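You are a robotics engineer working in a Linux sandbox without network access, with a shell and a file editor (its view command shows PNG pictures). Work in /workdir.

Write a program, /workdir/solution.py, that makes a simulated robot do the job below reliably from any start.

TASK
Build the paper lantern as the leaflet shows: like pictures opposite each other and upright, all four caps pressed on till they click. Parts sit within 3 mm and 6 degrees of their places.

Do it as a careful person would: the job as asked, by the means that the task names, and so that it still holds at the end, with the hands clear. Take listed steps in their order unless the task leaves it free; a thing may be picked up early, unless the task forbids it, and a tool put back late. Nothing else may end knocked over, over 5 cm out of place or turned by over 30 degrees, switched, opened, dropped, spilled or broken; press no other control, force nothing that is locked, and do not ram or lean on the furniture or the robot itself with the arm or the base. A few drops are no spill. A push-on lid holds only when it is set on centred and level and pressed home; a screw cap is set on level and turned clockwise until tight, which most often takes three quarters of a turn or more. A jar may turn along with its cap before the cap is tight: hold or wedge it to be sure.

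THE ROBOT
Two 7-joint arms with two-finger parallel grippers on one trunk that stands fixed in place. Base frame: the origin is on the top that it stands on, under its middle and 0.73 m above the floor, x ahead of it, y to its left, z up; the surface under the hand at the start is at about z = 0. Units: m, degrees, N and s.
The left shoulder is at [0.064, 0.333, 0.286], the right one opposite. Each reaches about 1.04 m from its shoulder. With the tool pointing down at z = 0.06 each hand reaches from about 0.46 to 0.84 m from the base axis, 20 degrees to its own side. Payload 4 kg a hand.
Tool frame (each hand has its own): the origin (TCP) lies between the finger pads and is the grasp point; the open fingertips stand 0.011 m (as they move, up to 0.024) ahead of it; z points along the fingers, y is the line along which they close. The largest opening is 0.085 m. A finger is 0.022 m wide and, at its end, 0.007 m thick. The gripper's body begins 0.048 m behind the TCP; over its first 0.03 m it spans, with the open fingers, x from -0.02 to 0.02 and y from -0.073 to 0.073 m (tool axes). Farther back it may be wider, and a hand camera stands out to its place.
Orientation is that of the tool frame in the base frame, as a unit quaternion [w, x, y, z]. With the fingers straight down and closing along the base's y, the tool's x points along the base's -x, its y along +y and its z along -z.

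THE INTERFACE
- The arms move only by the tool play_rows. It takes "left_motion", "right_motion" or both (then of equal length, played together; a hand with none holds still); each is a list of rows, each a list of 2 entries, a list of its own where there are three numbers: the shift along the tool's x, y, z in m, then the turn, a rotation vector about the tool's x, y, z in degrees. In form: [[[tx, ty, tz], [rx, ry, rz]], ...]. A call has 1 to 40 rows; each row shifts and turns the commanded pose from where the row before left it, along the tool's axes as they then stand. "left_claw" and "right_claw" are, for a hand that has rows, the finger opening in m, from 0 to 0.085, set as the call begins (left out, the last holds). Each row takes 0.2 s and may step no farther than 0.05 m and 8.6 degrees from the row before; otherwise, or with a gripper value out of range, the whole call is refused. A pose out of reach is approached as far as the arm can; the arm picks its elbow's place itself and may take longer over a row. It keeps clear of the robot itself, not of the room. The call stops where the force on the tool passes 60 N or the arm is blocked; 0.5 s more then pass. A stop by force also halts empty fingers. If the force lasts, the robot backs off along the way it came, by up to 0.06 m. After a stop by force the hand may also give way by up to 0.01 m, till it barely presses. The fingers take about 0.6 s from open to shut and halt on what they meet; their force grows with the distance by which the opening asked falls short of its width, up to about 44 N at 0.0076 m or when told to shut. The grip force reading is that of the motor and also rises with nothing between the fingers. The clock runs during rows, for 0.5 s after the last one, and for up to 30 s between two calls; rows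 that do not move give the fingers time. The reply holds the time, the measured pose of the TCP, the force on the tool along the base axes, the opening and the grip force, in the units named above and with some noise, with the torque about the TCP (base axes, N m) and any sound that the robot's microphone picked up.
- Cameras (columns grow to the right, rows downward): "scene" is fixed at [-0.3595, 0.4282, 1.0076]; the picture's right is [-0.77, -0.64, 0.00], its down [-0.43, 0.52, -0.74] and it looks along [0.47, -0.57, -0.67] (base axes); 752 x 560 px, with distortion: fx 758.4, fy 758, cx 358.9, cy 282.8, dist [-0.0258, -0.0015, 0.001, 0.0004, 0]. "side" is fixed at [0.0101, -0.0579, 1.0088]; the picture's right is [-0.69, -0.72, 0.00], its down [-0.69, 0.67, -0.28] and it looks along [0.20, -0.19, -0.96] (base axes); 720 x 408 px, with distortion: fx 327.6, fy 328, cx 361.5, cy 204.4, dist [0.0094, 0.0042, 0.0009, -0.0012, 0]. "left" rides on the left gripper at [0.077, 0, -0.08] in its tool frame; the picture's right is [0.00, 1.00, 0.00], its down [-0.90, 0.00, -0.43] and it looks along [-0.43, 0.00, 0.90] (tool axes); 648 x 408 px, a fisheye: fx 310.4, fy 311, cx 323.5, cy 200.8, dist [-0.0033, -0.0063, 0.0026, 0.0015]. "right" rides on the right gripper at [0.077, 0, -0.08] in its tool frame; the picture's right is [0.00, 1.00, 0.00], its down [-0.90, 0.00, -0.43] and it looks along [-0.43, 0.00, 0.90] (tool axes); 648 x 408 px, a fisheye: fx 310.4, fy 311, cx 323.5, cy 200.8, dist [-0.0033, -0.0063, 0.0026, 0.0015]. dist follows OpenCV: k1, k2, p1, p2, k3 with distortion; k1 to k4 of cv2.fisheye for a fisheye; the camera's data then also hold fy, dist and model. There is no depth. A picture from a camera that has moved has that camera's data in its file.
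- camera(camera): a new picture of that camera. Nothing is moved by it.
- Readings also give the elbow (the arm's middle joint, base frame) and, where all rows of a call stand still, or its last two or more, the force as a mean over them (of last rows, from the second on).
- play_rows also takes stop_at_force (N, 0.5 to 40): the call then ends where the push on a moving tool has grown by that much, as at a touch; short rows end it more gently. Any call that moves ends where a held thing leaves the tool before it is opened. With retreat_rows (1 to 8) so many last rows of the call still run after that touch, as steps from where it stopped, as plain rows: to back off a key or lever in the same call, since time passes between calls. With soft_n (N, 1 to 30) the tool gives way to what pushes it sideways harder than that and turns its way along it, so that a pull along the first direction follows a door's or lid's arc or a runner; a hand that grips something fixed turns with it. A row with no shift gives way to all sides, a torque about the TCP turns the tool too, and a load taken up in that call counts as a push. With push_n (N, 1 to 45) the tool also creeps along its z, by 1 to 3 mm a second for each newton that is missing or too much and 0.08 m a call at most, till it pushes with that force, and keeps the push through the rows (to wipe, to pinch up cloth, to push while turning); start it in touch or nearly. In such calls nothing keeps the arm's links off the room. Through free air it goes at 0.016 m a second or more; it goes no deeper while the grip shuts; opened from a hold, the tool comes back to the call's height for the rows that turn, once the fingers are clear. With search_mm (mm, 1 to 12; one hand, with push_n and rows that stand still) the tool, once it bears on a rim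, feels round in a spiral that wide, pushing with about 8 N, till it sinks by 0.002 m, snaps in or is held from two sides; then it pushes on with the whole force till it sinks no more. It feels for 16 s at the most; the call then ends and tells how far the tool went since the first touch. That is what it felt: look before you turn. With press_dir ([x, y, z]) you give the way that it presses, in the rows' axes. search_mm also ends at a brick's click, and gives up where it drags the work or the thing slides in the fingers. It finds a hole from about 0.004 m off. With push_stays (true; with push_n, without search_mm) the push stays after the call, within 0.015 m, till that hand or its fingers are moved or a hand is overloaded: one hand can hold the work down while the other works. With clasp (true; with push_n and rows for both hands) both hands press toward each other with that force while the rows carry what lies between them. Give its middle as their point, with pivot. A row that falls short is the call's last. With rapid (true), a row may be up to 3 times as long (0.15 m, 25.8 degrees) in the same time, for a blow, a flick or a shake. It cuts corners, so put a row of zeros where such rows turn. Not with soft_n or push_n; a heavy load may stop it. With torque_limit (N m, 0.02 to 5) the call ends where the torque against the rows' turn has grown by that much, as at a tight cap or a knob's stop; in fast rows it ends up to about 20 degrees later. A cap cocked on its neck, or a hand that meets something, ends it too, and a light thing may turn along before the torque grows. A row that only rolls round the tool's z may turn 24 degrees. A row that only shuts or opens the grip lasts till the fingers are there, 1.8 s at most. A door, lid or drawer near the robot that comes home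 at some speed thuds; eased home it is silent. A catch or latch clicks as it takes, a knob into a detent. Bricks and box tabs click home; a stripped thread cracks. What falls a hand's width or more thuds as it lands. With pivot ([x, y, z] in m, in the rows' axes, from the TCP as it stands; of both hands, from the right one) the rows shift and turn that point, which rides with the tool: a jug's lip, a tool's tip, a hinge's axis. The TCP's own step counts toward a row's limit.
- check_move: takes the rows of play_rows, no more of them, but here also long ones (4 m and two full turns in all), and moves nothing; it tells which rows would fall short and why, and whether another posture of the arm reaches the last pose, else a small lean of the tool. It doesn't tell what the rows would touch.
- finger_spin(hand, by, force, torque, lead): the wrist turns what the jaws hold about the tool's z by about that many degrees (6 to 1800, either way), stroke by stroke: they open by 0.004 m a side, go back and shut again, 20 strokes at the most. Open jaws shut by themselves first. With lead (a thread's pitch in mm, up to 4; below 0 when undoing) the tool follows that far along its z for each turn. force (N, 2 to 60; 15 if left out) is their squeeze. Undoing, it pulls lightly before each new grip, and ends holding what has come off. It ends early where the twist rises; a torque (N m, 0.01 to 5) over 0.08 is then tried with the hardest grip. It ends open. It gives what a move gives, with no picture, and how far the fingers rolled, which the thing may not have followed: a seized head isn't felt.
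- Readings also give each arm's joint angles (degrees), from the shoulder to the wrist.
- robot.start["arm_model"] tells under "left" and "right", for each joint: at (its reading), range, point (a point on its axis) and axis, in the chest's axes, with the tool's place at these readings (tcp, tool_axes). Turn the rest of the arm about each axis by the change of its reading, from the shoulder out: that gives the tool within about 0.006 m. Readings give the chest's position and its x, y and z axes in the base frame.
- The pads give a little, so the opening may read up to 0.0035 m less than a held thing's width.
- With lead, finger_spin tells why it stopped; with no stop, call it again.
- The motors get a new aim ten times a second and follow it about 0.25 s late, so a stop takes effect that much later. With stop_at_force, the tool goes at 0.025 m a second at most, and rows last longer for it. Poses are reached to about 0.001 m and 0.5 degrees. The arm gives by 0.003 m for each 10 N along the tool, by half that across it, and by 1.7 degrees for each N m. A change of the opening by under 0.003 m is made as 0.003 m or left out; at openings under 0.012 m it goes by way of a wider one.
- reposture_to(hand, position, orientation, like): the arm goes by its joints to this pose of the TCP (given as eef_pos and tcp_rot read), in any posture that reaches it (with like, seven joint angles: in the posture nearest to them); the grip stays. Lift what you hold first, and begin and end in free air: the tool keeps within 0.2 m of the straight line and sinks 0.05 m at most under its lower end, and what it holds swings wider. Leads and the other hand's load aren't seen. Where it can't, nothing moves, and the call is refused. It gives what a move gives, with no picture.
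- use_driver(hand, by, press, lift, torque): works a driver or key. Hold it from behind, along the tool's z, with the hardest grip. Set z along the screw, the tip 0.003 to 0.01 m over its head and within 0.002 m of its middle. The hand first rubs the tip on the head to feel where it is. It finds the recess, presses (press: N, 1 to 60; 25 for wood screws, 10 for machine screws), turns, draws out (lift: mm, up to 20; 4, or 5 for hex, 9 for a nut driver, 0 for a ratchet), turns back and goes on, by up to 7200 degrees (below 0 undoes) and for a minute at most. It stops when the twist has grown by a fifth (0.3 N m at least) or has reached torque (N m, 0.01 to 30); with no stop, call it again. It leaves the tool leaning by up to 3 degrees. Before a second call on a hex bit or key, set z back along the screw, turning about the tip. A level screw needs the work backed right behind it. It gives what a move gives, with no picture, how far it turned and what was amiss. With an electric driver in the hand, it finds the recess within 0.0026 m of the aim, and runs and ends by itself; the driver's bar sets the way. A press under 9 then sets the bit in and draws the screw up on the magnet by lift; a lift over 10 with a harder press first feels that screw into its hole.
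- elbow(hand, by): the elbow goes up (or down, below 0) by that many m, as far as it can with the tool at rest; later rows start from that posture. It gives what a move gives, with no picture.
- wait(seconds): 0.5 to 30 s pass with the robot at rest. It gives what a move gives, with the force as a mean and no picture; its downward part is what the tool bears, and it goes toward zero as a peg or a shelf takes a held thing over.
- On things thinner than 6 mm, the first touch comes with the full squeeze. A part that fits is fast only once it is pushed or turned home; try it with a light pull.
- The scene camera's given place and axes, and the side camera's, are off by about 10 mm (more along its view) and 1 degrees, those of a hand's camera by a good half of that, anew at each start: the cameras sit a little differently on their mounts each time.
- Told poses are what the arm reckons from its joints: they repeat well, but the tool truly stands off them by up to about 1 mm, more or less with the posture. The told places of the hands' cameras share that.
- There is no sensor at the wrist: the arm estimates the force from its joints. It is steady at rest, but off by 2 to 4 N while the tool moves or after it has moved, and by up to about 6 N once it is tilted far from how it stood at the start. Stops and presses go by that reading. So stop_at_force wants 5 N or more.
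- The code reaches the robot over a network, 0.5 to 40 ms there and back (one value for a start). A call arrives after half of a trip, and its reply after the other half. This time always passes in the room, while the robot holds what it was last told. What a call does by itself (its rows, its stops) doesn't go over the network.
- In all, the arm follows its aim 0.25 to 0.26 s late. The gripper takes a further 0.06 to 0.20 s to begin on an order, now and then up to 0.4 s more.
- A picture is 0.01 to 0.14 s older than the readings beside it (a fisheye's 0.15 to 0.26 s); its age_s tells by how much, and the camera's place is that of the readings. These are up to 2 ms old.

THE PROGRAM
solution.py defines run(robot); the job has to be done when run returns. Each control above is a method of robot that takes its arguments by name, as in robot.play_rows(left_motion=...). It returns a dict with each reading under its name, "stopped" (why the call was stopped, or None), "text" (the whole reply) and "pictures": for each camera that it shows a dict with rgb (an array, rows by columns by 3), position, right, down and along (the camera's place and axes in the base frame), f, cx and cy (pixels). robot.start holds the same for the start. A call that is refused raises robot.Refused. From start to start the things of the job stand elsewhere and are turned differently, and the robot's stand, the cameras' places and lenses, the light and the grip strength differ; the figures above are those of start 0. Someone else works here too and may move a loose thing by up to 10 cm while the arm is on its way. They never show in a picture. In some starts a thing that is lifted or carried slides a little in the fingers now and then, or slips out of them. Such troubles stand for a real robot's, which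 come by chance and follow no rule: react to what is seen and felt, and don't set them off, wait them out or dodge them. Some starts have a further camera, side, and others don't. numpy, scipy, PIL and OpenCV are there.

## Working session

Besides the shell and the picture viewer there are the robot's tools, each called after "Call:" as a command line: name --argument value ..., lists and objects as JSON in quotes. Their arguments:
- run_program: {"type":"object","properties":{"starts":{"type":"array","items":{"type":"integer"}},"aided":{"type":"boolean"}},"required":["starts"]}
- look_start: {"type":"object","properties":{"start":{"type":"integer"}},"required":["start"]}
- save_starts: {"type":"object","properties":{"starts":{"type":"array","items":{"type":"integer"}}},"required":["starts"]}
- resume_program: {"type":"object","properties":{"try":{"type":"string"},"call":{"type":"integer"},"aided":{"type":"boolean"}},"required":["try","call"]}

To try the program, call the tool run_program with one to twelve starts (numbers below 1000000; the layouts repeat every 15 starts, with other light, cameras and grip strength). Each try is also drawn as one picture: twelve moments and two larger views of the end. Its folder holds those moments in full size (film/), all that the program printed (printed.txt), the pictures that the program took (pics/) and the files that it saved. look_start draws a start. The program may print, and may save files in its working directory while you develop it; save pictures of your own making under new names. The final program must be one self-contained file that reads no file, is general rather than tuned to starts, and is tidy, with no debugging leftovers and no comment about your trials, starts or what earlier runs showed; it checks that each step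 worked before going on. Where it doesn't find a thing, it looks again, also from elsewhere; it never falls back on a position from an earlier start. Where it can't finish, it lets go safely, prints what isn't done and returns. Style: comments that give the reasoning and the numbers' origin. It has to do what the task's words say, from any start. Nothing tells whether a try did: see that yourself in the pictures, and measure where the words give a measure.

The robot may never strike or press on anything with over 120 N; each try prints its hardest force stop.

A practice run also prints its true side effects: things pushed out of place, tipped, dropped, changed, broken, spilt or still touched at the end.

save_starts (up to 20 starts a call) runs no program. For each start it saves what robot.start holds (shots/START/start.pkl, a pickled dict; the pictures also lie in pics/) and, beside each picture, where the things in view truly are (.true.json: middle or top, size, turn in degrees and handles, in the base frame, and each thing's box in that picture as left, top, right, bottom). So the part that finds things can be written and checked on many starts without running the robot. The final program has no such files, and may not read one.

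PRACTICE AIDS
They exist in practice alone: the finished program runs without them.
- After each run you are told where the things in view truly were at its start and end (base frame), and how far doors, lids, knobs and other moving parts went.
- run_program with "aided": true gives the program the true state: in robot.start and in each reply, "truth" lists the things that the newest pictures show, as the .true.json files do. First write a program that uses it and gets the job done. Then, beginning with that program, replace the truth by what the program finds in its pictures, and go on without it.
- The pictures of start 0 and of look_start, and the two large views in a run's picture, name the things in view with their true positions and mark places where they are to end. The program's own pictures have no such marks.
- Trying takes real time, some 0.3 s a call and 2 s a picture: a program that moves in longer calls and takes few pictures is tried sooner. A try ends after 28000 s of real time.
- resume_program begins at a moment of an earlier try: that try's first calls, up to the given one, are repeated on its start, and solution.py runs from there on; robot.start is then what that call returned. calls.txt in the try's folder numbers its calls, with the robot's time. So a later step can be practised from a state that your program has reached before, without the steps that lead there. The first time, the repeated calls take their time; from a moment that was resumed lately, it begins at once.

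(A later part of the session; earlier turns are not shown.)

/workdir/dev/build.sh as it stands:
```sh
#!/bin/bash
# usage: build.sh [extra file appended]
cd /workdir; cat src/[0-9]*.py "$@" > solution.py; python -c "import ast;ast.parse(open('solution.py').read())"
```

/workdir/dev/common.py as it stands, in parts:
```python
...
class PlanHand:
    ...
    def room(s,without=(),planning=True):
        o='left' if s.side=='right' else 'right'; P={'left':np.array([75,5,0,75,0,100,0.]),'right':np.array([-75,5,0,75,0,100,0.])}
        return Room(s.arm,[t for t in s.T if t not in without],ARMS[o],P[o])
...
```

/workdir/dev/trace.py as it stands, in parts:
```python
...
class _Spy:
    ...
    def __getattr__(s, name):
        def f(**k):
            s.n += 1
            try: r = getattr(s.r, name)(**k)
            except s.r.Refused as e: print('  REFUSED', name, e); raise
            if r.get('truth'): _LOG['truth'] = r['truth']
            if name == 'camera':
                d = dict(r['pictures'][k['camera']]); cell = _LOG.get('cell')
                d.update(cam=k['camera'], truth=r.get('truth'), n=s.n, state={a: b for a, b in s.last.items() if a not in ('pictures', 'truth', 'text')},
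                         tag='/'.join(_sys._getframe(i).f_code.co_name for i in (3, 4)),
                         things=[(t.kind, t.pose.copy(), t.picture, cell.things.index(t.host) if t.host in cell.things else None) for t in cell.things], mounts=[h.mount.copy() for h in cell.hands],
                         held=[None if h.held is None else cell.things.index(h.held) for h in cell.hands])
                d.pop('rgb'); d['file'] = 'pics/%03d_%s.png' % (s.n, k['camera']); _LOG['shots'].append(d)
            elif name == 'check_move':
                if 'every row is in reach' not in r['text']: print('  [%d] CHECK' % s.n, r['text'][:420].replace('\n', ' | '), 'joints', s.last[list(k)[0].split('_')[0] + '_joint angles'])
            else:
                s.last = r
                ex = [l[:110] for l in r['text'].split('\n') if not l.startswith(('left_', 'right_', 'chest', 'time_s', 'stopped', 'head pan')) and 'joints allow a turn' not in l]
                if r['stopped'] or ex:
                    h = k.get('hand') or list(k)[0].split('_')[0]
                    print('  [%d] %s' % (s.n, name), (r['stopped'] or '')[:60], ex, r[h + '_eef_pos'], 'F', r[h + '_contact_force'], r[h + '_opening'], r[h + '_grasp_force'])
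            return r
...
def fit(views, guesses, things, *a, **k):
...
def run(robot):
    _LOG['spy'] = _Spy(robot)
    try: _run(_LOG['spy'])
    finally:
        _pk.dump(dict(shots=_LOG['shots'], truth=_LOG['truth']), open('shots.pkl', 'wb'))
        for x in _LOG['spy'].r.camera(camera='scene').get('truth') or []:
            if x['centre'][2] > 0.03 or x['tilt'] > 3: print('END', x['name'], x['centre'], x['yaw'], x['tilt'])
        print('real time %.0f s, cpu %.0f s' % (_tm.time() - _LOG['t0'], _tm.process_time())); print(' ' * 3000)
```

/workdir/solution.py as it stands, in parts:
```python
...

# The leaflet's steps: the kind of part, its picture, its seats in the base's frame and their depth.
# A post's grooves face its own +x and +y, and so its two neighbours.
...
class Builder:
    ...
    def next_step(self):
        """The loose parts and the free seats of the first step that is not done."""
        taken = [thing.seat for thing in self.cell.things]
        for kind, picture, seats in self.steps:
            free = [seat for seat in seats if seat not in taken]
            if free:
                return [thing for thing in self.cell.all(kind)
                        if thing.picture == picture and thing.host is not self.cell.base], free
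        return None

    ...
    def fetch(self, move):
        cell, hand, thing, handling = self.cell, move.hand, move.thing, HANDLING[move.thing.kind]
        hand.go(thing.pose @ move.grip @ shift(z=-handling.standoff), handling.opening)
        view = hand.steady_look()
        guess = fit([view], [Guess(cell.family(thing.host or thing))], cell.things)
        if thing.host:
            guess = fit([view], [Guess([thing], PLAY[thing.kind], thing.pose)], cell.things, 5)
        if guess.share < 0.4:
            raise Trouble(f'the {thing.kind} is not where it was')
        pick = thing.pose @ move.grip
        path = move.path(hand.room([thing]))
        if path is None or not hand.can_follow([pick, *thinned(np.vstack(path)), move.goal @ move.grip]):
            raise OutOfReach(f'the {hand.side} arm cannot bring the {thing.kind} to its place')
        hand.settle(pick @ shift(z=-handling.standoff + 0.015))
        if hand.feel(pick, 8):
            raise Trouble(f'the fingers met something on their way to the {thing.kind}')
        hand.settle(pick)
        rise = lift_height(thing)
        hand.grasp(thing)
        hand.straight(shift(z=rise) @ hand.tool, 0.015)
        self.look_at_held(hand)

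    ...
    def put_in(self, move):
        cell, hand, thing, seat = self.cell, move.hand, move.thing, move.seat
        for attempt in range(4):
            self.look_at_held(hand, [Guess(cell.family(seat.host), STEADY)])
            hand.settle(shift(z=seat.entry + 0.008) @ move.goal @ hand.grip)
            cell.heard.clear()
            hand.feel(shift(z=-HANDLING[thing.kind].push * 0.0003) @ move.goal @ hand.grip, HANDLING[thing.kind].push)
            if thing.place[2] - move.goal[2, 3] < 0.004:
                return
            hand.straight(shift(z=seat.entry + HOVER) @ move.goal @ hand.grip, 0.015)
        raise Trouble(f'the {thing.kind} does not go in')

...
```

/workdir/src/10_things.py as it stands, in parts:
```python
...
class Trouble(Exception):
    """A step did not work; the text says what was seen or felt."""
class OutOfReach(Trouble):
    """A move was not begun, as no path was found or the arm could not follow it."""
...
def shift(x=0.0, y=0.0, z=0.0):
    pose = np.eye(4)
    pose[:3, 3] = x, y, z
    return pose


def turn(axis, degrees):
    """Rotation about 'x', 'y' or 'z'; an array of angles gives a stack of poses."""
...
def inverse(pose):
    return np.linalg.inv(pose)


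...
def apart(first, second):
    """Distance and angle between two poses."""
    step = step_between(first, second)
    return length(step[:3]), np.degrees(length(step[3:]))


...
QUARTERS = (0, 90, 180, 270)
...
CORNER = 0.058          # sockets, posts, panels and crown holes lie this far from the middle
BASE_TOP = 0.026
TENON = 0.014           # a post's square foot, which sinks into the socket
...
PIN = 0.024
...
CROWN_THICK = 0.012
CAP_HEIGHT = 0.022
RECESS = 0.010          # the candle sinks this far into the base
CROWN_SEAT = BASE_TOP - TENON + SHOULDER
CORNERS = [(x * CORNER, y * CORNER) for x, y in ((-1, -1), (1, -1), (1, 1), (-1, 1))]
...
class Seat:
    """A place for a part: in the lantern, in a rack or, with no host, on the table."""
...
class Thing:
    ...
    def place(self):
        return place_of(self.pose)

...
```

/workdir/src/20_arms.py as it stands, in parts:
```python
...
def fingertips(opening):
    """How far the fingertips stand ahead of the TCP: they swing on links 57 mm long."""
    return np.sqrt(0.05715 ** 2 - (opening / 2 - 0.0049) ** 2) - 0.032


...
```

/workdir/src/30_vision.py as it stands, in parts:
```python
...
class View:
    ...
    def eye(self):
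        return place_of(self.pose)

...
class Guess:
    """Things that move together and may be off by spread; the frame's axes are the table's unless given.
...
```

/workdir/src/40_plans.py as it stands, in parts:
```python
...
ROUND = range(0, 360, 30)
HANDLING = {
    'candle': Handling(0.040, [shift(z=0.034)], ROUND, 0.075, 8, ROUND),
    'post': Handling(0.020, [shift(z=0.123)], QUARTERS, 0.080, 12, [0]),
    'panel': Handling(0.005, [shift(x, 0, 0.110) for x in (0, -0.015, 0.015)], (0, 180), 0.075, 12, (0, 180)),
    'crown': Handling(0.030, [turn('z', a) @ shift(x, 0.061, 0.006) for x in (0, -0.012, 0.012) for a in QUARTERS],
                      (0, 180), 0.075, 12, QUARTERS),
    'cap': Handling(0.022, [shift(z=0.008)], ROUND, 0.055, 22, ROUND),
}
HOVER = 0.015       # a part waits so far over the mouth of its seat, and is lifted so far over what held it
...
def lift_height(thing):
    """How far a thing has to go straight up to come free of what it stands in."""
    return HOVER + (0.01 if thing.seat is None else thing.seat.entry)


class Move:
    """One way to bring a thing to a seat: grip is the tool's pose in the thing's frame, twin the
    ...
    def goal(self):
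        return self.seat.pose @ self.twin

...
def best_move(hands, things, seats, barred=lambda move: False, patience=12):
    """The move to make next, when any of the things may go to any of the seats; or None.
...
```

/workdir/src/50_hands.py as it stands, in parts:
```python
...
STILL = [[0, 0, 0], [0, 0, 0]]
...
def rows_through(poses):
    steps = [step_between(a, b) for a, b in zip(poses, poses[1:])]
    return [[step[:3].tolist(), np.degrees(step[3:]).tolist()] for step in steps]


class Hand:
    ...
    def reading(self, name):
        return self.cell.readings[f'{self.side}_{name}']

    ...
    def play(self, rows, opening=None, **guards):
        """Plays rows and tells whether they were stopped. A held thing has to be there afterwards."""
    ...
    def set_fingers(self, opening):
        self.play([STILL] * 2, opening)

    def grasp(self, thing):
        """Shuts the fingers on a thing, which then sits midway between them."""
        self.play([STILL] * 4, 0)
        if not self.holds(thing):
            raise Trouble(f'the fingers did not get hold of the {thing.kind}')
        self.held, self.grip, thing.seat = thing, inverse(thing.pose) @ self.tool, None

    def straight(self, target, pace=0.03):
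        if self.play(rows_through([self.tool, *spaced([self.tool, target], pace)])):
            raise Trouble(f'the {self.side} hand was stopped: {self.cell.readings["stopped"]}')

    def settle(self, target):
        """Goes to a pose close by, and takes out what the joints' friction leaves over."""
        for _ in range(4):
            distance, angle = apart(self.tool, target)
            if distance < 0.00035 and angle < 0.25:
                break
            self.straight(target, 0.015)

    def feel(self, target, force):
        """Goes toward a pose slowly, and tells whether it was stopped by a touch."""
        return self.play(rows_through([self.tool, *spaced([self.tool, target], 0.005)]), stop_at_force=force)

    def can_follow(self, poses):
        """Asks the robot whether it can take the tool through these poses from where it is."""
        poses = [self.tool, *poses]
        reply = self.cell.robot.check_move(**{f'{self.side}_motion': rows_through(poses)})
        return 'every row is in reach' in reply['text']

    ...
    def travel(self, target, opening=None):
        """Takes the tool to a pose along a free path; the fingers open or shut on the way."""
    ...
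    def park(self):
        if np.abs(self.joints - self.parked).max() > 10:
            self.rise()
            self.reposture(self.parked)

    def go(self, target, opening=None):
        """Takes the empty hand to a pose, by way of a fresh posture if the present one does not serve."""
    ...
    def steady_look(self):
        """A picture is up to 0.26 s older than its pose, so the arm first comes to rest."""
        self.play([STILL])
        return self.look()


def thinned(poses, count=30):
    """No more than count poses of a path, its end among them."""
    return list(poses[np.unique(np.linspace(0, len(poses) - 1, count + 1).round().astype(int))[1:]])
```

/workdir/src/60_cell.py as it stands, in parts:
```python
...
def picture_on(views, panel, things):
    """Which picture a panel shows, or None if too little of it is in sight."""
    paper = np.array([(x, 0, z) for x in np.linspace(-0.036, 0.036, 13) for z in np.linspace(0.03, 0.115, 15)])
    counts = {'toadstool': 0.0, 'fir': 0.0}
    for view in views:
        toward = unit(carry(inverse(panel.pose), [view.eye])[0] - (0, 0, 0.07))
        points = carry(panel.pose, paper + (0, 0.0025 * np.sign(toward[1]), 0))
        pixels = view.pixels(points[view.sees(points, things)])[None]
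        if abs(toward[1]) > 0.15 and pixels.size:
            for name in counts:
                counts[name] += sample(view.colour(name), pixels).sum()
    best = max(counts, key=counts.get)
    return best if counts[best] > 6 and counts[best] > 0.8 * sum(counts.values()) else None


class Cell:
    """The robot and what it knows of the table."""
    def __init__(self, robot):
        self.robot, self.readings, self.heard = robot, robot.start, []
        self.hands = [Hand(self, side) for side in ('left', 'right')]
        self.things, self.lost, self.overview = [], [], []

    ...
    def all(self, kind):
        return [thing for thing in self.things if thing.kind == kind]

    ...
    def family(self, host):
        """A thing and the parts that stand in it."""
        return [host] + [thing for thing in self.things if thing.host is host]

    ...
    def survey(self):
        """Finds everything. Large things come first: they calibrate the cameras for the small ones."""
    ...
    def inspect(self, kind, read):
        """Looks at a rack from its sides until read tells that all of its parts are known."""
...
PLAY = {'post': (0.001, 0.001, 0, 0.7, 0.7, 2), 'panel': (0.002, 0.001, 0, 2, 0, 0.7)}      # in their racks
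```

```bash
cd /workdir && cat > src/70_job.py <<'E'
# --------------------------------------------------------------------------------------- building

# The leaflet's steps: the kind of part, its picture, its seats in the base's frame and their depth.
# A post's grooves face its own +x and +y, and so its two neighbours.
STEPS = [
    ('candle', None, [shift(z=BASE_TOP - RECESS)], RECESS),
    ('post', None, [turn('z', a) @ shift(-CORNER, -CORNER, BASE_TOP - TENON) for a in QUARTERS], TENON),
    ('panel', 'toadstool', [turn('z', a) @ shift(0, -CORNER, BASE_TOP) for a in (0, 180)], CROWN_SEAT - BASE_TOP),
    ('panel', 'fir', [turn('z', a) @ shift(0, -CORNER, BASE_TOP) for a in (90, 270)], CROWN_SEAT - BASE_TOP),
    ('crown', None, [shift(z=CROWN_SEAT)], PIN),
    ('cap', None, [shift(x, y, CROWN_SEAT + CROWN_THICK) for x, y in CORNERS], PIN - CROWN_THICK),
]
IN_HAND = (0.002, 0.0003, 0.004, 0.7, 2, 0.5)       # a part can slide and turn between the pads, little else
STEADY = (0.002, 0.002, 0, 0, 0, 1)                 # the lantern, since it was last seen
# Where a part that catches on the rim is tried next, along the tool's x and y. The camera judges x
# less well, as it looks at the part from that side.
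RETRIES = [(0, 0), (0, 0), (0.0015, 0), (-0.0015, 0), (0, 0.0012), (0, -0.0012), (0.003, 0), (-0.003, 0)]


class Builder:
    def __init__(self, cell):
        self.cell = cell
        self.steps = [(kind, picture, [Seat(cell.base, local, entry) for local in places])
                      for kind, picture, places, entry in STEPS]
        self.barred = []            # hands and tool poses that did not work
        self.clicked = set()        # caps that were heard to click
        self.way_back = None        # the move that undoes the one in hand

    def next_step(self):
        """The loose parts and the free seats of the first step that is not done."""
        taken = [thing.seat for thing in self.cell.things]
        for kind, picture, seats in self.steps:
            free = [seat for seat in seats if seat not in taken]
            if free:
                return [thing for thing in self.cell.all(kind)
                        if thing.picture == picture and thing.seat not in seats], free
        return None

    def build(self):
        for _ in range(10):
            try:
                while self.next_step():
                    move = self.choose(*self.next_step())
                    self.fetch(move)
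                    self.deliver(move)
                    if move.thing.kind == 'cap':
                        self.press(move.hand, move.thing)
                return
            except Trouble as trouble:
                print('Going on after:', trouble)
                self.recover()
        raise Trouble('too many things went wrong')

    def is_barred(self, move):
        return any(hand is move.hand and np.less(apart(tool, end @ move.grip), (0.008, 12)).all()
                   for hand, tool in self.barred for end in (move.thing.pose, move.goal))

    def choose(self, parts, seats):
        move = best_move(self.cell.hands, parts, seats, self.is_barred)
        if move is None:
            raise Trouble('no move')
        return move

    # ----------------------------------------------------------------------------- one part

    def fetch(self, move):
        cell, hand, thing, handling = self.cell, move.hand, move.thing, HANDLING[move.thing.kind]
        try:
            hand.go(thing.pose @ move.grip @ shift(z=-handling.standoff), handling.opening)
        except OutOfReach:
            self.barred.append((hand, thing.pose @ move.grip))
            raise
        view = hand.steady_look()
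        guess = fit([view], [Guess(cell.family(thing.host or thing))], cell.things)
        if thing.host:
            guess = fit([view], [Guess([thing], PLAY[thing.kind], thing.pose)], cell.things, 5)
        if guess.share < 0.4:
            cell.doubted.append(thing.place)
            raise Trouble(f'the {thing.kind} is not where it was')
        pick = thing.pose @ move.grip
        path = move.path(hand.room([thing]))
        if path is None or not hand.can_follow([pick, *thinned(np.vstack(path)), move.goal @ move.grip]):
            self.barred.append((hand, move.goal @ move.grip))
            raise OutOfReach(f'the {hand.side} arm cannot bring the {thing.kind} to its place')
        hand.settle(pick @ shift(z=-handling.standoff + 0.015))
        cell.doubted.append(thing.place)
        if hand.feel(pick, 8):
            raise Trouble(f'the fingers met something on their way to the {thing.kind}')
        hand.settle(pick)
        self.way_back = Move(hand, thing, move.grip, thing.seat or Seat(None, thing.pose, 0.01), np.eye(4), 0)
        rise = lift_height(thing)
        hand.grasp(thing)
        hand.straight(shift(z=rise) @ hand.tool, 0.015)
        self.look_at_held(hand)
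        cell.doubted.clear()

    def look_at_held(self, hand, host=None, spread=IN_HAND):
        """Corrects how the held part sits in the fingers and, in the same picture, where its host stands."""
        thing, view = hand.held, hand.steady_look()
        pads = hand.tool @ shift(z=0.011)
        upright = pads @ turn('y', np.degrees(np.arctan2(pads[2, 0], pads[2, 2])))
        guesses = [Guess([thing], spread, upright)] + ([Guess(self.cell.family(host), STEADY)] if host else [])
        fit([view], guesses, self.cell.things)
        hand.grip = inverse(thing.pose) @ hand.tool

    def deliver(self, move):
        move.hand.travel(shift(z=move.seat.entry + HOVER) @ move.goal @ move.hand.grip)
        self.put_in(move)
        self.let_go(move)

    def put_in(self, move):
        hand, thing, seat, push = move.hand, move.thing, move.seat, HANDLING[move.thing.kind].push
        for offset in RETRIES:
            self.look_at_held(hand, seat.host)
            aside = shift(*hand.tool[:2, :2] @ offset)
            hand.settle(aside @ shift(z=seat.entry + 0.008) @ move.goal @ hand.grip)
            hand.feel(aside @ shift(z=-0.003) @ move.goal @ hand.grip, push)
            if thing.place[2] - move.goal[2, 3] < 0.005:
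                return
            hand.straight(shift(z=seat.entry + HOVER) @ move.goal @ hand.grip, 0.015)
        self.barred.append((hand, move.goal @ move.grip))
        raise Trouble(f'the {thing.kind} does not go in')

    def let_go(self, move):
        cell, hand, thing, handling = self.cell, move.hand, move.thing, HANDLING[move.thing.kind]
        hand.held, thing.pose, thing.seat = None, move.goal, move.seat
        hand.set_fingers(handling.width + 0.014)
        hand.straight(hand.tool @ shift(z=-handling.standoff), 0.02)
        view = hand.steady_look()
        fit([view], [Guess(cell.family(thing.host or thing), STEADY)], cell.things)
        fit([view], [Guess([thing], (0,) * 6)], cell.things)

    def press(self, hand, cap):
        """Presses a cap home with the shut fingertips: in a grip it would ride up between the pads.

        A cap clicks at 14 to 20 N and sinks by 1.3 mm as it does.
        """
        tool = hand.tool
        edge = np.clip(-0.05 * tool[2, 0], -0.009, 0.009)       # a leaning hand presses with its lower edge
        tool[:3, 3] = cap.place + (0, 0, CAP_HEIGHT) - tool[:3, :3] @ (edge, 0, fingertips(0))
        hand.play([STILL] * 4, 0)
        hand.settle(shift(z=0.005) @ tool)
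        hand.play([STILL] * 3)
        at_rest, sunk = hand.reading('contact_force')[2], 0
        self.cell.heard.clear()
        while sunk < 0.04:
            aim = tool.copy()
            aim[2, 3], sunk = hand.tool[2, 3] - 0.004, sunk + 0.004
            hand.play(rows_through([hand.tool, aim]) + [STILL] * 2)
            if any('snap' in sound for sound in self.cell.heard):
                self.clicked.add(cap)
            if hand.reading('contact_force')[2] - at_rest > (24 if cap in self.clicked else 38):
                break
        height = hand.tool[2, 3] - tool[2, 3]
        print('PRESS', cap in self.clicked, round(height, 4), hand.reading('contact_force'), sunk)
        hand.straight(shift(z=sunk + 0.03) @ hand.tool, 0.015)

    # ----------------------------------------------------------------------------- mishaps

    def recover(self):
        cell = self.cell
        for hand in cell.hands:
            if hand.held is not None:
                self.deliver(self.way_back)
        if cell.lost or cell.doubted:
            cell.robot.wait(seconds=2)
            raise Trouble('lost')


def run(robot):
    cell = Cell(robot)
    try:
        cell.survey()
        cell.inspect('post', cell.read_grooves)
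        cell.inspect('panel', cell.read_picture)
        Builder(cell).build()
    except Trouble as trouble:
        print('Not finished:', trouble)
        return
    for hand in cell.hands:
        hand.park()
E
python - <<'E'
def sub(path, old, new):
    s=open(path).read(); assert old in s,(path,old); open(path,'w').write(s.replace(old,new,1))
sub('/workdir/src/60_cell.py',"self.things, self.lost, self.overview = [], [], []","self.things, self.lost, self.doubted, self.overview = [], [], [], []")
sub('/workdir/src/40_plans.py',"0.055, 22, ROUND","0.055, 8, ROUND")
sub('/workdir/dev/trace.py',"if x['centre'][2] > 0.03 or x['tilt'] > 3: print('END', x['name'], x['centre'], x['yaw'], x['tilt'])","print('END', x['name'], x['centre'], x['yaw'], x['tilt'])")
sub('/workdir/dev/trace.py',"print('  [%d] %s' % (s.n, name),","print('  [%d] t=%.1f %s' % (s.n, r['time_s'], name),")
E
cat > dev/judge.py <<'E'
"""Summarise a run folder from the END lines (aided) and the notable trace lines."""
import sys,glob,re,ast,numpy as np
def judge(E):
    B=[e for e in E if e[0]=='lantern base']
    if not B: return 'no truth'
    c,yaw=np.array(B[0][1]),np.radians(B[0][2]); R=np.array([[np.cos(yaw),np.sin(yaw)],[-np.sin(yaw),np.cos(yaw)]]); bad=[]; pics={}
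    for n,p,y,t in E:
        l=R@(np.array(p[:2])-c[:2]); a=np.sort(np.abs(l)); z=p[2]
        want={'battery candle':(0,0,.052),'grooved post':(.058,.058,.097),'toadstool panel':(0,.058,.091),'fir panel':(0,.058,.091),'crown frame':(0,0,.163),'post cap':(.058,.058,.180)}.get(n)
        if not want: continue
        if np.hypot(*(a-want[:2]))>0.003 or abs(z-want[2])>0.0011 or t>4: bad.append((n,p,y,t))
        elif 'panel' in n: pics.setdefault(n,[]).append(l)
        elif n=='grooved post':
            d=(np.degrees(np.arctan2(-l[1],-l[0]))+B[0][2]-45-y+180)%360-180
            if abs(d)>6: bad.append(('post yaw',round(d)))
    for n,L in pics.items():
        if len(L)==2 and np.linalg.norm(L[0]+L[1])>0.01: bad.append((n,'not opposite'))
    return 'OK' if not bad else 'BAD %d %s'%(len(bad),bad[:2])
for d in sorted(glob.glob('/workdir/runs/%s_*'%sys.argv[1]),key=lambda d:int(d.split('start')[-1])):
    L=open(d+'/printed.txt').read().split('\n'); E=[]
    for l in L:
        m=re.match(r'END (.*) (\[.*\]) (\S+) (\S+)',l)
        if m: E.append((m[1],ast.literal_eval(m[2]),float(m[3]),float(m[4])))
    print('==',d.split('/')[-1],judge(E),[l for l in L if l.startswith('real')])
    for l in L:
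        if l.startswith(('Going','Not fin','Trace','  REFUSED','NOTE')) or 'CHECK' in l or 'Error' in l or ('heard' in l and 'snap' not in l) or 'left the tool' in l or 'PRESS False' in l: print('   ',l[:int(sys.argv[2]) if len(sys.argv)>2 else 200])
E
dev/build.sh dev/trace.py
```

```text
(no output)
```

Call:
run_program --starts '[15,16,17,19,20,21,22,23,24,25,27,29]' --aided true

```text
start 15: the simulator could not run this start; take another

start 16: the program ran to its end; ended at 435 s after 265 calls; force stops 0; side effects: none; picture: runs/017_start16/film.png
truly, at the start (base frame, m): lantern base middle [0.276, -0.162, 0.013], turned -162.0 degrees; battery candle middle [0.104, -0.151, 0.036], turned -104.0 degrees; grooved post middle [0.331, -0.324, 0.095], turned -106.0 degrees; grooved post middle [0.317, -0.372, 0.095], turned -16.0 degrees; grooved post middle [0.303, -0.42, 0.095], turned -106.0 degrees; grooved post middle [0.289, -0.468, 0.095], turned 164.0 degrees; toadstool panel middle [0.206, 0.139, 0.071], turned -90.0 degrees; fir panel middle [0.251, 0.139, 0.071], turned -90.0 degrees; toadstool panel middle [0.341, 0.139, 0.071], turned -90.0 degrees; fir panel middle [0.296, 0.139, 0.071], turned -90.0 degrees; crown frame middle [0.094, -0.49, 0.006], turned 14.0 degrees; post cap middle [0.126, -0.009, 0.011], turned -177.0 degrees; post cap middle [0.099, 0.167, 0.011], turned 59.0 degrees; post cap middle [0.09, 0.031, 0.011], turned -101.0 degrees; post cap middle [0.049, -0.189, 0.011], turned -118.0 degrees; paper lantern leaflet middle [0.515, -0.074, 0.133], turned -86.0 degrees
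truly, at the end (base frame, m): lantern base middle [0.276, -0.162, 0.013], turned -162.0 degrees; battery candle middle [0.276, -0.162, 0.052], turned -85.0 degrees; grooved post middle [0.33, -0.324, 0.095], turned -107.0 degrees; grooved post middle [0.238, -0.235, 0.097], turned 18.0 degrees; grooved post middle [0.203, -0.124, 0.097], turned -72.0 degrees; grooved post middle [0.349, -0.2, 0.097], turned 108.0 degrees; toadstool panel middle [0.206, 0.139, 0.071], turned -90.0 degrees; fir panel middle [0.251, 0.139, 0.071], turned -90.0 degrees; toadstool panel middle [0.341, 0.139, 0.071], turned -90.0 degrees; fir panel middle [0.296, 0.139, 0.071], turned -90.0 degrees; crown frame middle [0.094, -0.49, 0.006], turned 14.0 degrees; post cap middle [0.126, -0.009, 0.011], turned -177.0 degrees; post cap middle [0.099, 0.167, 0.011], turned 59.0 degrees; post cap middle [0.09, 0.031, 0.011], turned -101.0 degrees; post cap middle [0.049, -0.189, 0.011], turned -118.0 degrees; post rack middle [0.309, -0.396, 0.012], turned -107.0 degrees

start 17: the simulator could not run this start; take another

start 19: the program ran to its end; ended at 531 s after 329 calls; force stops 0; side effects: andon panel0 is still touched; picture: runs/017_start19/film.png
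truly, at the start (base frame, m): lantern base middle [0.105, -0.169, 0.013], turned -96.0 degrees; battery candle middle [-0.049, -0.154, 0.036], turned 4.0 degrees; grooved post middle [0.178, -0.407, 0.095], turned -61.0 degrees; grooved post middle [0.202, -0.451, 0.095], turned 29.0 degrees; grooved post middle [0.226, -0.495, 0.095], turned -61.0 degrees; grooved post middle [0.25, -0.538, 0.095], turned -151.0 degrees; toadstool panel middle [0.098, 0.025, 0.071], turned -92.0 degrees; fir panel middle [0.143, 0.023, 0.071], turned -92.0 degrees; toadstool panel middle [0.233, 0.02, 0.071], turned -92.0 degrees; fir panel middle [0.188, 0.022, 0.071], turned -92.0 degrees; crown frame middle [0.032, -0.529, 0.006], turned 106.0 degrees; post cap middle [-0.027, -0.314, 0.011], turned -84.0 degrees; post cap middle [0.26, -0.26, 0.011], turned 152.0 degrees; post cap middle [0.247, -0.12, 0.011], turned 151.0 degrees; post cap middle [-0.108, -0.333, 0.011], turned -5.0 degrees; paper lantern leaflet middle [0.407, -0.204, 0.133], turned -90.0 degrees
truly, at the end (base frame, m): lantern base middle [0.105, -0.169, 0.013], turned -96.0 degrees; battery candle middle [0.106, -0.17, 0.052], turned 23.0 degrees; grooved post middle [0.041, -0.22, 0.097], turned -6.0 degrees; grooved post middle [0.169, -0.118, 0.097], turned 174.0 degrees; grooved post middle [0.156, -0.233, 0.097], turned 84.0 degrees; grooved post middle [0.054, -0.105, 0.097], turned -96.0 degrees; toadstool panel middle [0.099, 0.029, 0.082], turned -93.0 degrees; fir panel middle [0.145, 0.023, 0.071], turned -93.0 degrees; toadstool panel middle [0.235, 0.02, 0.071], turned -93.0 degrees; fir panel middle [0.19, 0.021, 0.071], turned -93.0 degrees; crown frame middle [0.032, -0.529, 0.006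], turned 106.0 degrees; post cap middle [-0.027, -0.314, 0.011], turned -84.0 degrees; post cap middle [0.26, -0.26, 0.011], turned 152.0 degrees; post cap middle [0.247, -0.12, 0.011], turned 151.0 degrees; post cap middle [-0.108, -0.333, 0.011], turned -5.0 degrees; panel rack middle [0.166, 0.022, 0.014], turned -92.0 degrees

start 20: the simulator could not run this start; take another

start 21: the simulator could not run this start; take another

start 22: the program ran to its end; ended at 288 s after 179 calls; force stops 0; side effects: none; picture: runs/017_start22/film.png
truly, at the start (base frame, m): lantern base middle [0.194, 0.023, 0.013], turned -86.0 degrees; battery candle middle [0.1, 0.238, 0.036], turned 103.0 degrees; grooved post middle [0.273, -0.106, 0.095], turned -104.0 degrees; grooved post middle [0.262, -0.154, 0.095], turned -14.0 degrees; grooved post middle [0.25, -0.203, 0.095], turned -104.0 degrees; grooved post middle [0.238, -0.251, 0.095], turned 166.0 degrees; toadstool panel middle [0.211, 0.319, 0.071], turned -98.0 degrees; fir panel middle [0.256, 0.313, 0.071], turned -98.0 degrees; toadstool panel middle [0.345, 0.3, 0.071], turned -98.0 degrees; fir panel middle [0.3, 0.306, 0.071], turned -98.0 degrees; crown frame middle [0.062, -0.174, 0.006], turned -9.0 degrees; post cap middle [0.313, -0.04, 0.011], turned -19.0 degrees; post cap middle [0.302, 0.195, 0.011], turned -24.0 degrees; post cap middle [0.251, 0.175, 0.011], turned -55.0 degrees; post cap middle [0.356, -0.234, 0.011], turned 75.0 degrees; paper lantern leaflet middle [0.501, -0.015, 0.133], turned -89.0 degrees
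truly, at the end (base frame, m): lantern base middle [0.194, 0.023, 0.013], turned -86.0 degrees; battery candle middle [0.1, 0.238, 0.036], turned 103.0 degrees; grooved post middle [0.273, -0.106, 0.095], turned -104.0 degrees; grooved post middle [0.262, -0.154, 0.095], turned -14.0 degrees; grooved post middle [0.25, -0.203, 0.095], turned -104.0 degrees; grooved post middle [0.238, -0.251, 0.095], turned 166.0 degrees; toadstool panel middle [0.211, 0.319, 0.071], turned -98.0 degrees; fir panel middle [0.256, 0.313, 0.071], turned -98.0 degrees; toadstool panel middle [0.345, 0.3, 0.071], turned -98.0 degrees; fir panel middle [0.3, 0.306, 0.071], turned -98.0 degrees; crown frame middle [0.062, -0.174, 0.006], turned -9.0 degrees; post cap middle [0.313, -0.04, 0.011], turned -19.0 degrees; post cap middle [0.302, 0.195, 0.011], turned -24.0 degrees; post cap middle [0.251, 0.175, 0.011], turned -55.0 degrees; post cap middle [0.356, -0.234, 0.011], turned 75.0 degrees

start 23: the program ran to its end; ended at 1098 s after 704 calls; force stops 0; side effects: andon panel1 on the floor; andon frame is still touched; picture: runs/017_start23/film.png
truly, at the start (base frame, m): lantern base middle [0.155, -0.179, 0.013], turned 5.0 degrees; battery candle middle [0.012, -0.128, 0.036], turned 60.0 degrees; grooved post middle [0.322, -0.449, 0.095], turned -93.0 degrees; grooved post middle [0.319, -0.499, 0.095], turned -3.0 degrees; grooved post middle [0.316, -0.548, 0.095], turned -93.0 degrees; grooved post middle [0.313, -0.598, 0.095], turned 177.0 degrees; toadstool panel middle [0.177, 0.03, 0.071], turned -105.0 degrees; fir panel middle [0.22, 0.018, 0.071], turned -105.0 degrees; toadstool panel middle [0.307, -0.005, 0.071], turned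 -105.0 degrees; fir panel middle [0.264, 0.006, 0.071], turned -105.0 degrees; crown frame middle [0.166, -0.621, 0.006], turned -92.0 degrees; post cap middle [0.097, 0.043, 0.011], turned 124.0 degrees; post cap middle [0.156, -0.393, 0.011], turned 160.0 degrees; post cap middle [0.221, -0.34, 0.011], turned -11.0 degrees; post cap middle [-0.015, -0.251, 0.011], turned 71.0 degrees; post rack middle [0.318, -0.524, 0.012], turned -93.0 degrees
truly, at the end (base frame, m): lantern base middle [0.155, -0.179, 0.013], turned 4.0 degrees; battery candle middle [0.156, -0.179, 0.052], turned 64.0 degrees; grooved post middle [0.083, -0.037, 0.022], turned 94.0 degrees; grooved post middle [0.218, -0.232, 0.097], turned 94.0 degrees; grooved post middle [0.3, -0.11, 0.022], turned 8.0 degrees; grooved post middle [0.102, -0.241, 0.097], turned 4.0 degrees; toadstool panel middle [0.181, -0.038, 0.031], turned -100.0 degrees; fir panel middle [-0.145, -0.738, -0.727], turned 59.0 degrees; toadstool panel middle [0.16, -0.237, 0.091], turned -176.0 degrees; fir panel middle [0.214, -0.173, 0.091], turned -86.0 degrees; crown frame middle [0.076, -0.092, 0.042], turned 131.0 degrees; post cap middle [0.118, -0.087, 0.011], turned -96.0 degrees; post cap middle [0.049, -0.031, 0.011], turned -148.0 degrees; post cap middle [0.218, -0.232, 0.18], turned -7.0 degrees; post cap middle [-0.02, -0.122, 0.011], turned -165.0 degrees

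start 24: the program ran to its end; ended at 954 s after 641 calls; force stops 0; side effects: none; picture: runs/017_start24/film.png
truly, at the start (base frame, m): lantern base middle [0.512, -0.057, 0.013], turned -75.0 degrees; battery candle middle [0.661, -0.127, 0.036], turned -7.0 degrees; grooved post middle [0.309, 0.137, 0.095], turned 73.0 degrees; grooved post middle [0.324, 0.185, 0.095], turned 163.0 degrees; grooved post middle [0.338, 0.233, 0.095], turned 73.0 degrees; grooved post middle [0.353, 0.281, 0.095], turned -17.0 degrees; toadstool panel middle [0.438, -0.26, 0.071], turned 93.0 degrees; fir panel middle [0.394, -0.263, 0.071], turned 93.0 degrees; toadstool panel middle [0.304, -0.268, 0.071], turned 93.0 degrees; fir panel middle [0.349, -0.265, 0.071], turned 93.0 degrees; crown frame middle [0.487, 0.253, 0.006], turned 8.0 degrees; post cap middle [0.615, 0.299, 0.011], turned 11.0 degrees; post cap middle [0.547, 0.127, 0.011], turned 114.0 degrees; post cap middle [0.6, 0.102, 0.011], turned -14.0 degrees; post cap middle [0.493, 0.08, 0.011], turned 6.0 degrees; panel rack middle [0.373, -0.264, 0.014], turned 93.0 degrees
truly, at the end (base frame, m): lantern base middle [0.512, -0.057, 0.013], turned -75.0 degrees; battery candle middle [0.511, -0.057, 0.052], turned 11.0 degrees; grooved post middle [0.583, -0.098, 0.097], turned 105.0 degrees; grooved post middle [0.553, 0.014, 0.097], turned -165.0 degrees; grooved post middle [0.471, -0.128, 0.097], turned 15.0 degrees; grooved post middle [0.441, -0.016, 0.097], turned -75.0 degrees; toadstool panel middle [0.527, -0.113, 0.091], turned -165.0 degrees; fir panel middle [0.456, -0.072, 0.091], turned 105.0 degrees; toadstool panel middle [0.497, -0.001, 0.091], turned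 -165.0 degrees; fir panel middle [0.567, -0.041, 0.091], turned 105.0 degrees; crown frame middle [0.512, -0.057, 0.163], turned 15.0 degrees; post cap middle [0.471, -0.128, 0.18], turned -33.0 degrees; post cap middle [0.553, 0.014, 0.18], turned 98.0 degrees; post cap middle [0.583, -0.098, 0.18], turned -29.0 degrees; post cap middle [0.441, -0.016, 0.182], turned -9.0 degrees

start 25: the program ran to its end; ended at 109 s after 72 calls; force stops 0; side effects: none; picture: runs/017_start25/film.png
truly, at the start (base frame, m): lantern base middle [0.221, -0.105, 0.013], turned -5.0 degrees; battery candle middle [0.09, -0.098, 0.036], turned 118.0 degrees; grooved post middle [0.354, -0.318, 0.095], turned -97.0 degrees; grooved post middle [0.348, -0.368, 0.095], turned -7.0 degrees; grooved post middle [0.343, -0.418, 0.095], turned -97.0 degrees; grooved post middle [0.337, -0.467, 0.095], turned 173.0 degrees; toadstool panel middle [0.156, 0.078, 0.071], turned -72.0 degrees; fir panel middle [0.199, 0.093, 0.071], turned -72.0 degrees; toadstool panel middle [0.284, 0.121, 0.071], turned -72.0 degrees; fir panel middle [0.242, 0.107, 0.071], turned -72.0 degrees; crown frame middle [0.189, -0.524, 0.006], turned 26.0 degrees; post cap middle [0.069, -0.155, 0.011], turned 77.0 degrees; post cap middle [-0.004, -0.251, 0.011], turned -174.0 degrees; post cap middle [-0.017, -0.349, 0.011], turned 29.0 degrees; post cap middle [0.258, -0.308, 0.011], turned 138.0 degrees; paper lantern leaflet middle [0.516, -0.106, 0.133], turned -96.0 degrees
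truly, at the end (base frame, m): lantern base middle [0.221, -0.105, 0.013], turned -5.0 degrees; battery candle middle [0.09, -0.098, 0.036], turned 118.0 degrees; grooved post middle [0.354, -0.318, 0.095], turned -97.0 degrees; grooved post middle [0.348, -0.368, 0.095], turned -7.0 degrees; grooved post middle [0.343, -0.418, 0.095], turned -97.0 degrees; grooved post middle [0.337, -0.467, 0.095], turned 173.0 degrees; toadstool panel middle [0.156, 0.078, 0.071], turned -72.0 degrees; fir panel middle [0.199, 0.093, 0.071], turned -72.0 degrees; toadstool panel middle [0.284, 0.121, 0.071], turned -72.0 degrees; fir panel middle [0.242, 0.107, 0.071], turned -72.0 degrees; crown frame middle [0.189, -0.524, 0.006], turned 26.0 degrees; post cap middle [0.069, -0.155, 0.011], turned 77.0 degrees; post cap middle [-0.004, -0.251, 0.011], turned -174.0 degrees; post cap middle [-0.017, -0.349, 0.011], turned 29.0 degrees; post cap middle [0.258, -0.308, 0.011], turned 138.0 degrees; paper lantern leaflet middle [0.516, -0.106, 0.133], turned -96.0 degrees

start 27: the program ran to its end; ended at 951 s after 620 calls; force stops 0; side effects: none; picture: runs/017_start27/film.png
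truly, at the start (base frame, m): lantern base middle [0.365, -0.311, 0.013], turned -145.0 degrees; battery candle middle [0.244, -0.467, 0.036], turned 170.0 degrees; grooved post middle [0.51, -0.366, 0.095], turned -39.0 degrees; grooved post middle [0.549, -0.397, 0.095], turned 51.0 degrees; grooved post middle [0.588, -0.429, 0.095], turned -39.0 degrees; grooved post middle [0.627, -0.46, 0.095], turned -129.0 degrees; toadstool panel middle [0.073, -0.155, 0.071], turned -45.0 degrees; fir panel middle [0.104, -0.123, 0.071], turned -45.0 degrees; toadstool panel middle [0.168, -0.059, 0.071], turned -45.0 degrees; fir panel middle [0.136, -0.091, 0.071], turned -45.0 degrees; crown frame middle [0.498, -0.623, 0.006], turned 58.0 degrees; post cap middle [0.014, -0.235, 0.011], turned -78.0 degrees; post cap middle [0.236, -0.24, 0.011], turned 60.0 degrees; post cap middle [0.189, -0.408, 0.011], turned 144.0 degrees; post cap middle [0.276, -0.557, 0.011], turned 78.0 degrees; paper lantern leaflet middle [0.61, -0.157, 0.133], turned -32.0 degrees
truly, at the end (base frame, m): lantern base middle [0.365, -0.311, 0.013], turned -145.0 degrees; battery candle middle [0.366, -0.311, 0.052], turned -153.0 degrees; grooved post middle [0.284, -0.296, 0.097], turned -55.0 degrees; grooved post middle [0.446, -0.325, 0.097], turned 125.0 degrees; grooved post middle [0.351, -0.392, 0.097], turned 34.0 degrees; grooved post middle [0.379, -0.23, 0.097], turned -145.0 degrees; toadstool panel middle [0.332, -0.263, 0.091], turned 35.0 degrees; fir panel middle [0.412, -0.278, 0.091], turned -55.0 degrees; toadstool panel middle [0.399, -0.359, 0.091], turned -145.0 degrees; fir panel middle [0.318, -0.344, 0.091], turned -55.0 degrees; crown frame middle [0.365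, -0.311, 0.163], turned 125.0 degrees; post cap middle [0.447, -0.325, 0.18], turned -72.0 degrees; post cap middle [0.38, -0.23, 0.182], turned 67.0 degrees; post cap middle [0.284, -0.296, 0.18], turned 146.0 degrees; post cap middle [0.351, -0.392, 0.18], turned 114.0 degrees

start 29: the program ran to its end; ended at 996 s after 645 calls; force stops 0; side effects: none; picture: runs/017_start29/film.png
truly, at the start (base frame, m): lantern base middle [0.49, -0.007, 0.013], turned 79.0 degrees; battery candle middle [0.652, -0.143, 0.036], turned -122.0 degrees; grooved post middle [0.435, 0.175, 0.095], turned 103.0 degrees; grooved post middle [0.424, 0.224, 0.095], turned -167.0 degrees; grooved post middle [0.413, 0.273, 0.095], turned 103.0 degrees; grooved post middle [0.401, 0.322, 0.095], turned 13.0 degrees; toadstool panel middle [0.549, -0.211, 0.071], turned 88.0 degrees; fir panel middle [0.504, -0.209, 0.071], turned 88.0 degrees; toadstool panel middle [0.414, -0.206, 0.071], turned 88.0 degrees; fir panel middle [0.459, -0.208, 0.071], turned 88.0 degrees; crown frame middle [0.573, 0.262, 0.006], turned -87.0 degrees; post cap middle [0.637, -0.239, 0.011], turned -95.0 degrees; post cap middle [0.618, 0.032, 0.011], turned 27.0 degrees; post cap middle [0.613, 0.093, 0.011], turned 63.0 degrees; post cap middle [0.357, 0.103, 0.011], turned -15.0 degrees; post rack middle [0.418, 0.249, 0.012], turned 103.0 degrees
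truly, at the end (base frame, m): lantern base middle [0.49, -0.007, 0.013], turned 79.0 degrees; battery candle middle [0.49, -0.006, 0.052], turned -102.0 degrees; grooved post middle [0.558, 0.039, 0.097], turned 169.0 degrees; grooved post middle [0.444, 0.061, 0.097], turned -101.0 degrees; grooved post middle [0.535, -0.075, 0.097], turned 79.0 degrees; grooved post middle [0.421, -0.053, 0.097], turned -11.0 degrees; toadstool panel middle [0.547, -0.018, 0.091], turned 79.0 degrees; fir panel middle [0.501, 0.05, 0.091], turned 169.0 degrees; toadstool panel middle [0.433, 0.004, 0.091], turned 79.0 degrees; fir panel middle [0.478, -0.063, 0.091], turned 169.0 degrees; crown frame middle [0.49, -0.007, 0.163], turned -101.0 degrees; post cap middle [0.535, -0.075, 0.18], turned -76.0 degrees; post cap middle [0.559, 0.039, 0.18], turned 15.0 degrees; post cap middle [0.444, 0.061, 0.18], turned 50.0 degrees; post cap middle [0.421, -0.053, 0.18], turned -26.0 degrees
```

```bash
cd /workdir; python dev/judge.py 017
```

```text
== 017_start15 no truth []
== 017_start16 BAD 10 [('grooved post', [0.33, -0.324, 0.095], -107.0, 0.0), ('toadstool panel', [0.206, 0.139, 0.071], -90.0, 2.0)] ['real time 1345 s, cpu 108 s']
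    Going on after: the post is not where it was
    Not finished: lost
== 017_start17 no truth []
== 017_start19 BAD 9 [('toadstool panel', [0.099, 0.029, 0.082], -93.0, 15.0), ('fir panel', [0.145, 0.023, 0.071], -93.0, 2.0)] ['real time 1409 s, cpu 108 s']
      [143] CHECK left hand would fall short: row 14, 15, 16, 17, 18 (row 14: the arm would meet the robot's body; short by 0.006 m and 1.0 degrees; no clear posture reaches the last pose from here; it do
      [144] CHECK left hand would fall short: row 14, 15, 16, 17, 18 (row 14: the arm would meet the robot's body; short by 0.006 m and 1.0 degrees; no clear posture reaches the last pose from here; it do
      [145] CHECK left hand would fall short: row 30 (row 30: the arm would meet the robot's body; short by 0.024 m and 2.0 degrees; no clear posture reaches the last pose from here; it does with the tool
      [146] CHECK left hand would fall short: row 30 (row 30: the arm would meet the robot's body; short by 0.024 m and 2.0 degrees; no clear posture reaches the last pose from here; it does with the tool
    Going on after: the panel slipped out of the left hand
    Not finished: lost
== 017_start20 no truth []
== 017_start21 no truth []
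== 017_start22 BAD 14 [('battery candle', [0.1, 0.238, 0.036], 103.0, 0.0), ('grooved post', [0.273, -0.106, 0.095], -104.0, 0.0)] ['real time 1293 s, cpu 127 s']
    Not finished: not found: crown, candle, cap
== 017_start23 BAD 8 [('grooved post', [0.083, -0.037, 0.022], 94.0, 102.0), ('grooved post', [0.3, -0.11, 0.022], 8.0, 101.0)] ['real time 1840 s, cpu 159 s']
    PRESS False -0.0217 [-3.9, 0.8, 44.9] 0.04000000000000001
    PRESS False -0.0362 [-2.2, 0.3, 0.0] 0.04000000000000001
      [655] t=1023.1 play_rows  ['heard: thud'] [0.213, -0.1159, 0.2106] F [-2.7, 11.7, 39.5] 0.0 17.1
    PRESS False -0.0053 [-2.7, 11.7, 39.5] 0.028
      [656] t=1024.7 play_rows  ['heard: thud, thud'] [0.2095, -0.1256, 0.251] F [-1.2, 0.0, -1.6] 0.0 22.1
      [658] t=1027.3 play_rows  ['heard: thud'] [0.266, -0.0508, 0.4497] F [-2.8, -2.1, -0.1] 0.0 21.6
== 017_start24 BAD 1 [('post cap', [0.441, -0.016, 0.182], -9.0, 0.0)] ['real time 1728 s, cpu 142 s']
== 017_start25 BAD 14 [('battery candle', [0.09, -0.098, 0.036], 118.0, 0.0), ('grooved post', [0.354, -0.318, 0.095], -97.0, 0.0)] ['real time 120 s, cpu 18 s']
      REFUSED reposture_to it found no way there; nothing moved
    Not finished: reposture_to was refused: it found no way there; nothing moved
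== 017_start27 BAD 1 [('post cap', [0.38, -0.23, 0.182], 67.0, 0.0)] ['real time 1726 s, cpu 157 s']
    PRESS False -0.0 [-2.2, 3.7, 39.7] 0.04000000000000001
== 017_start29 OK ['real time 1733 s, cpu 149 s']
```

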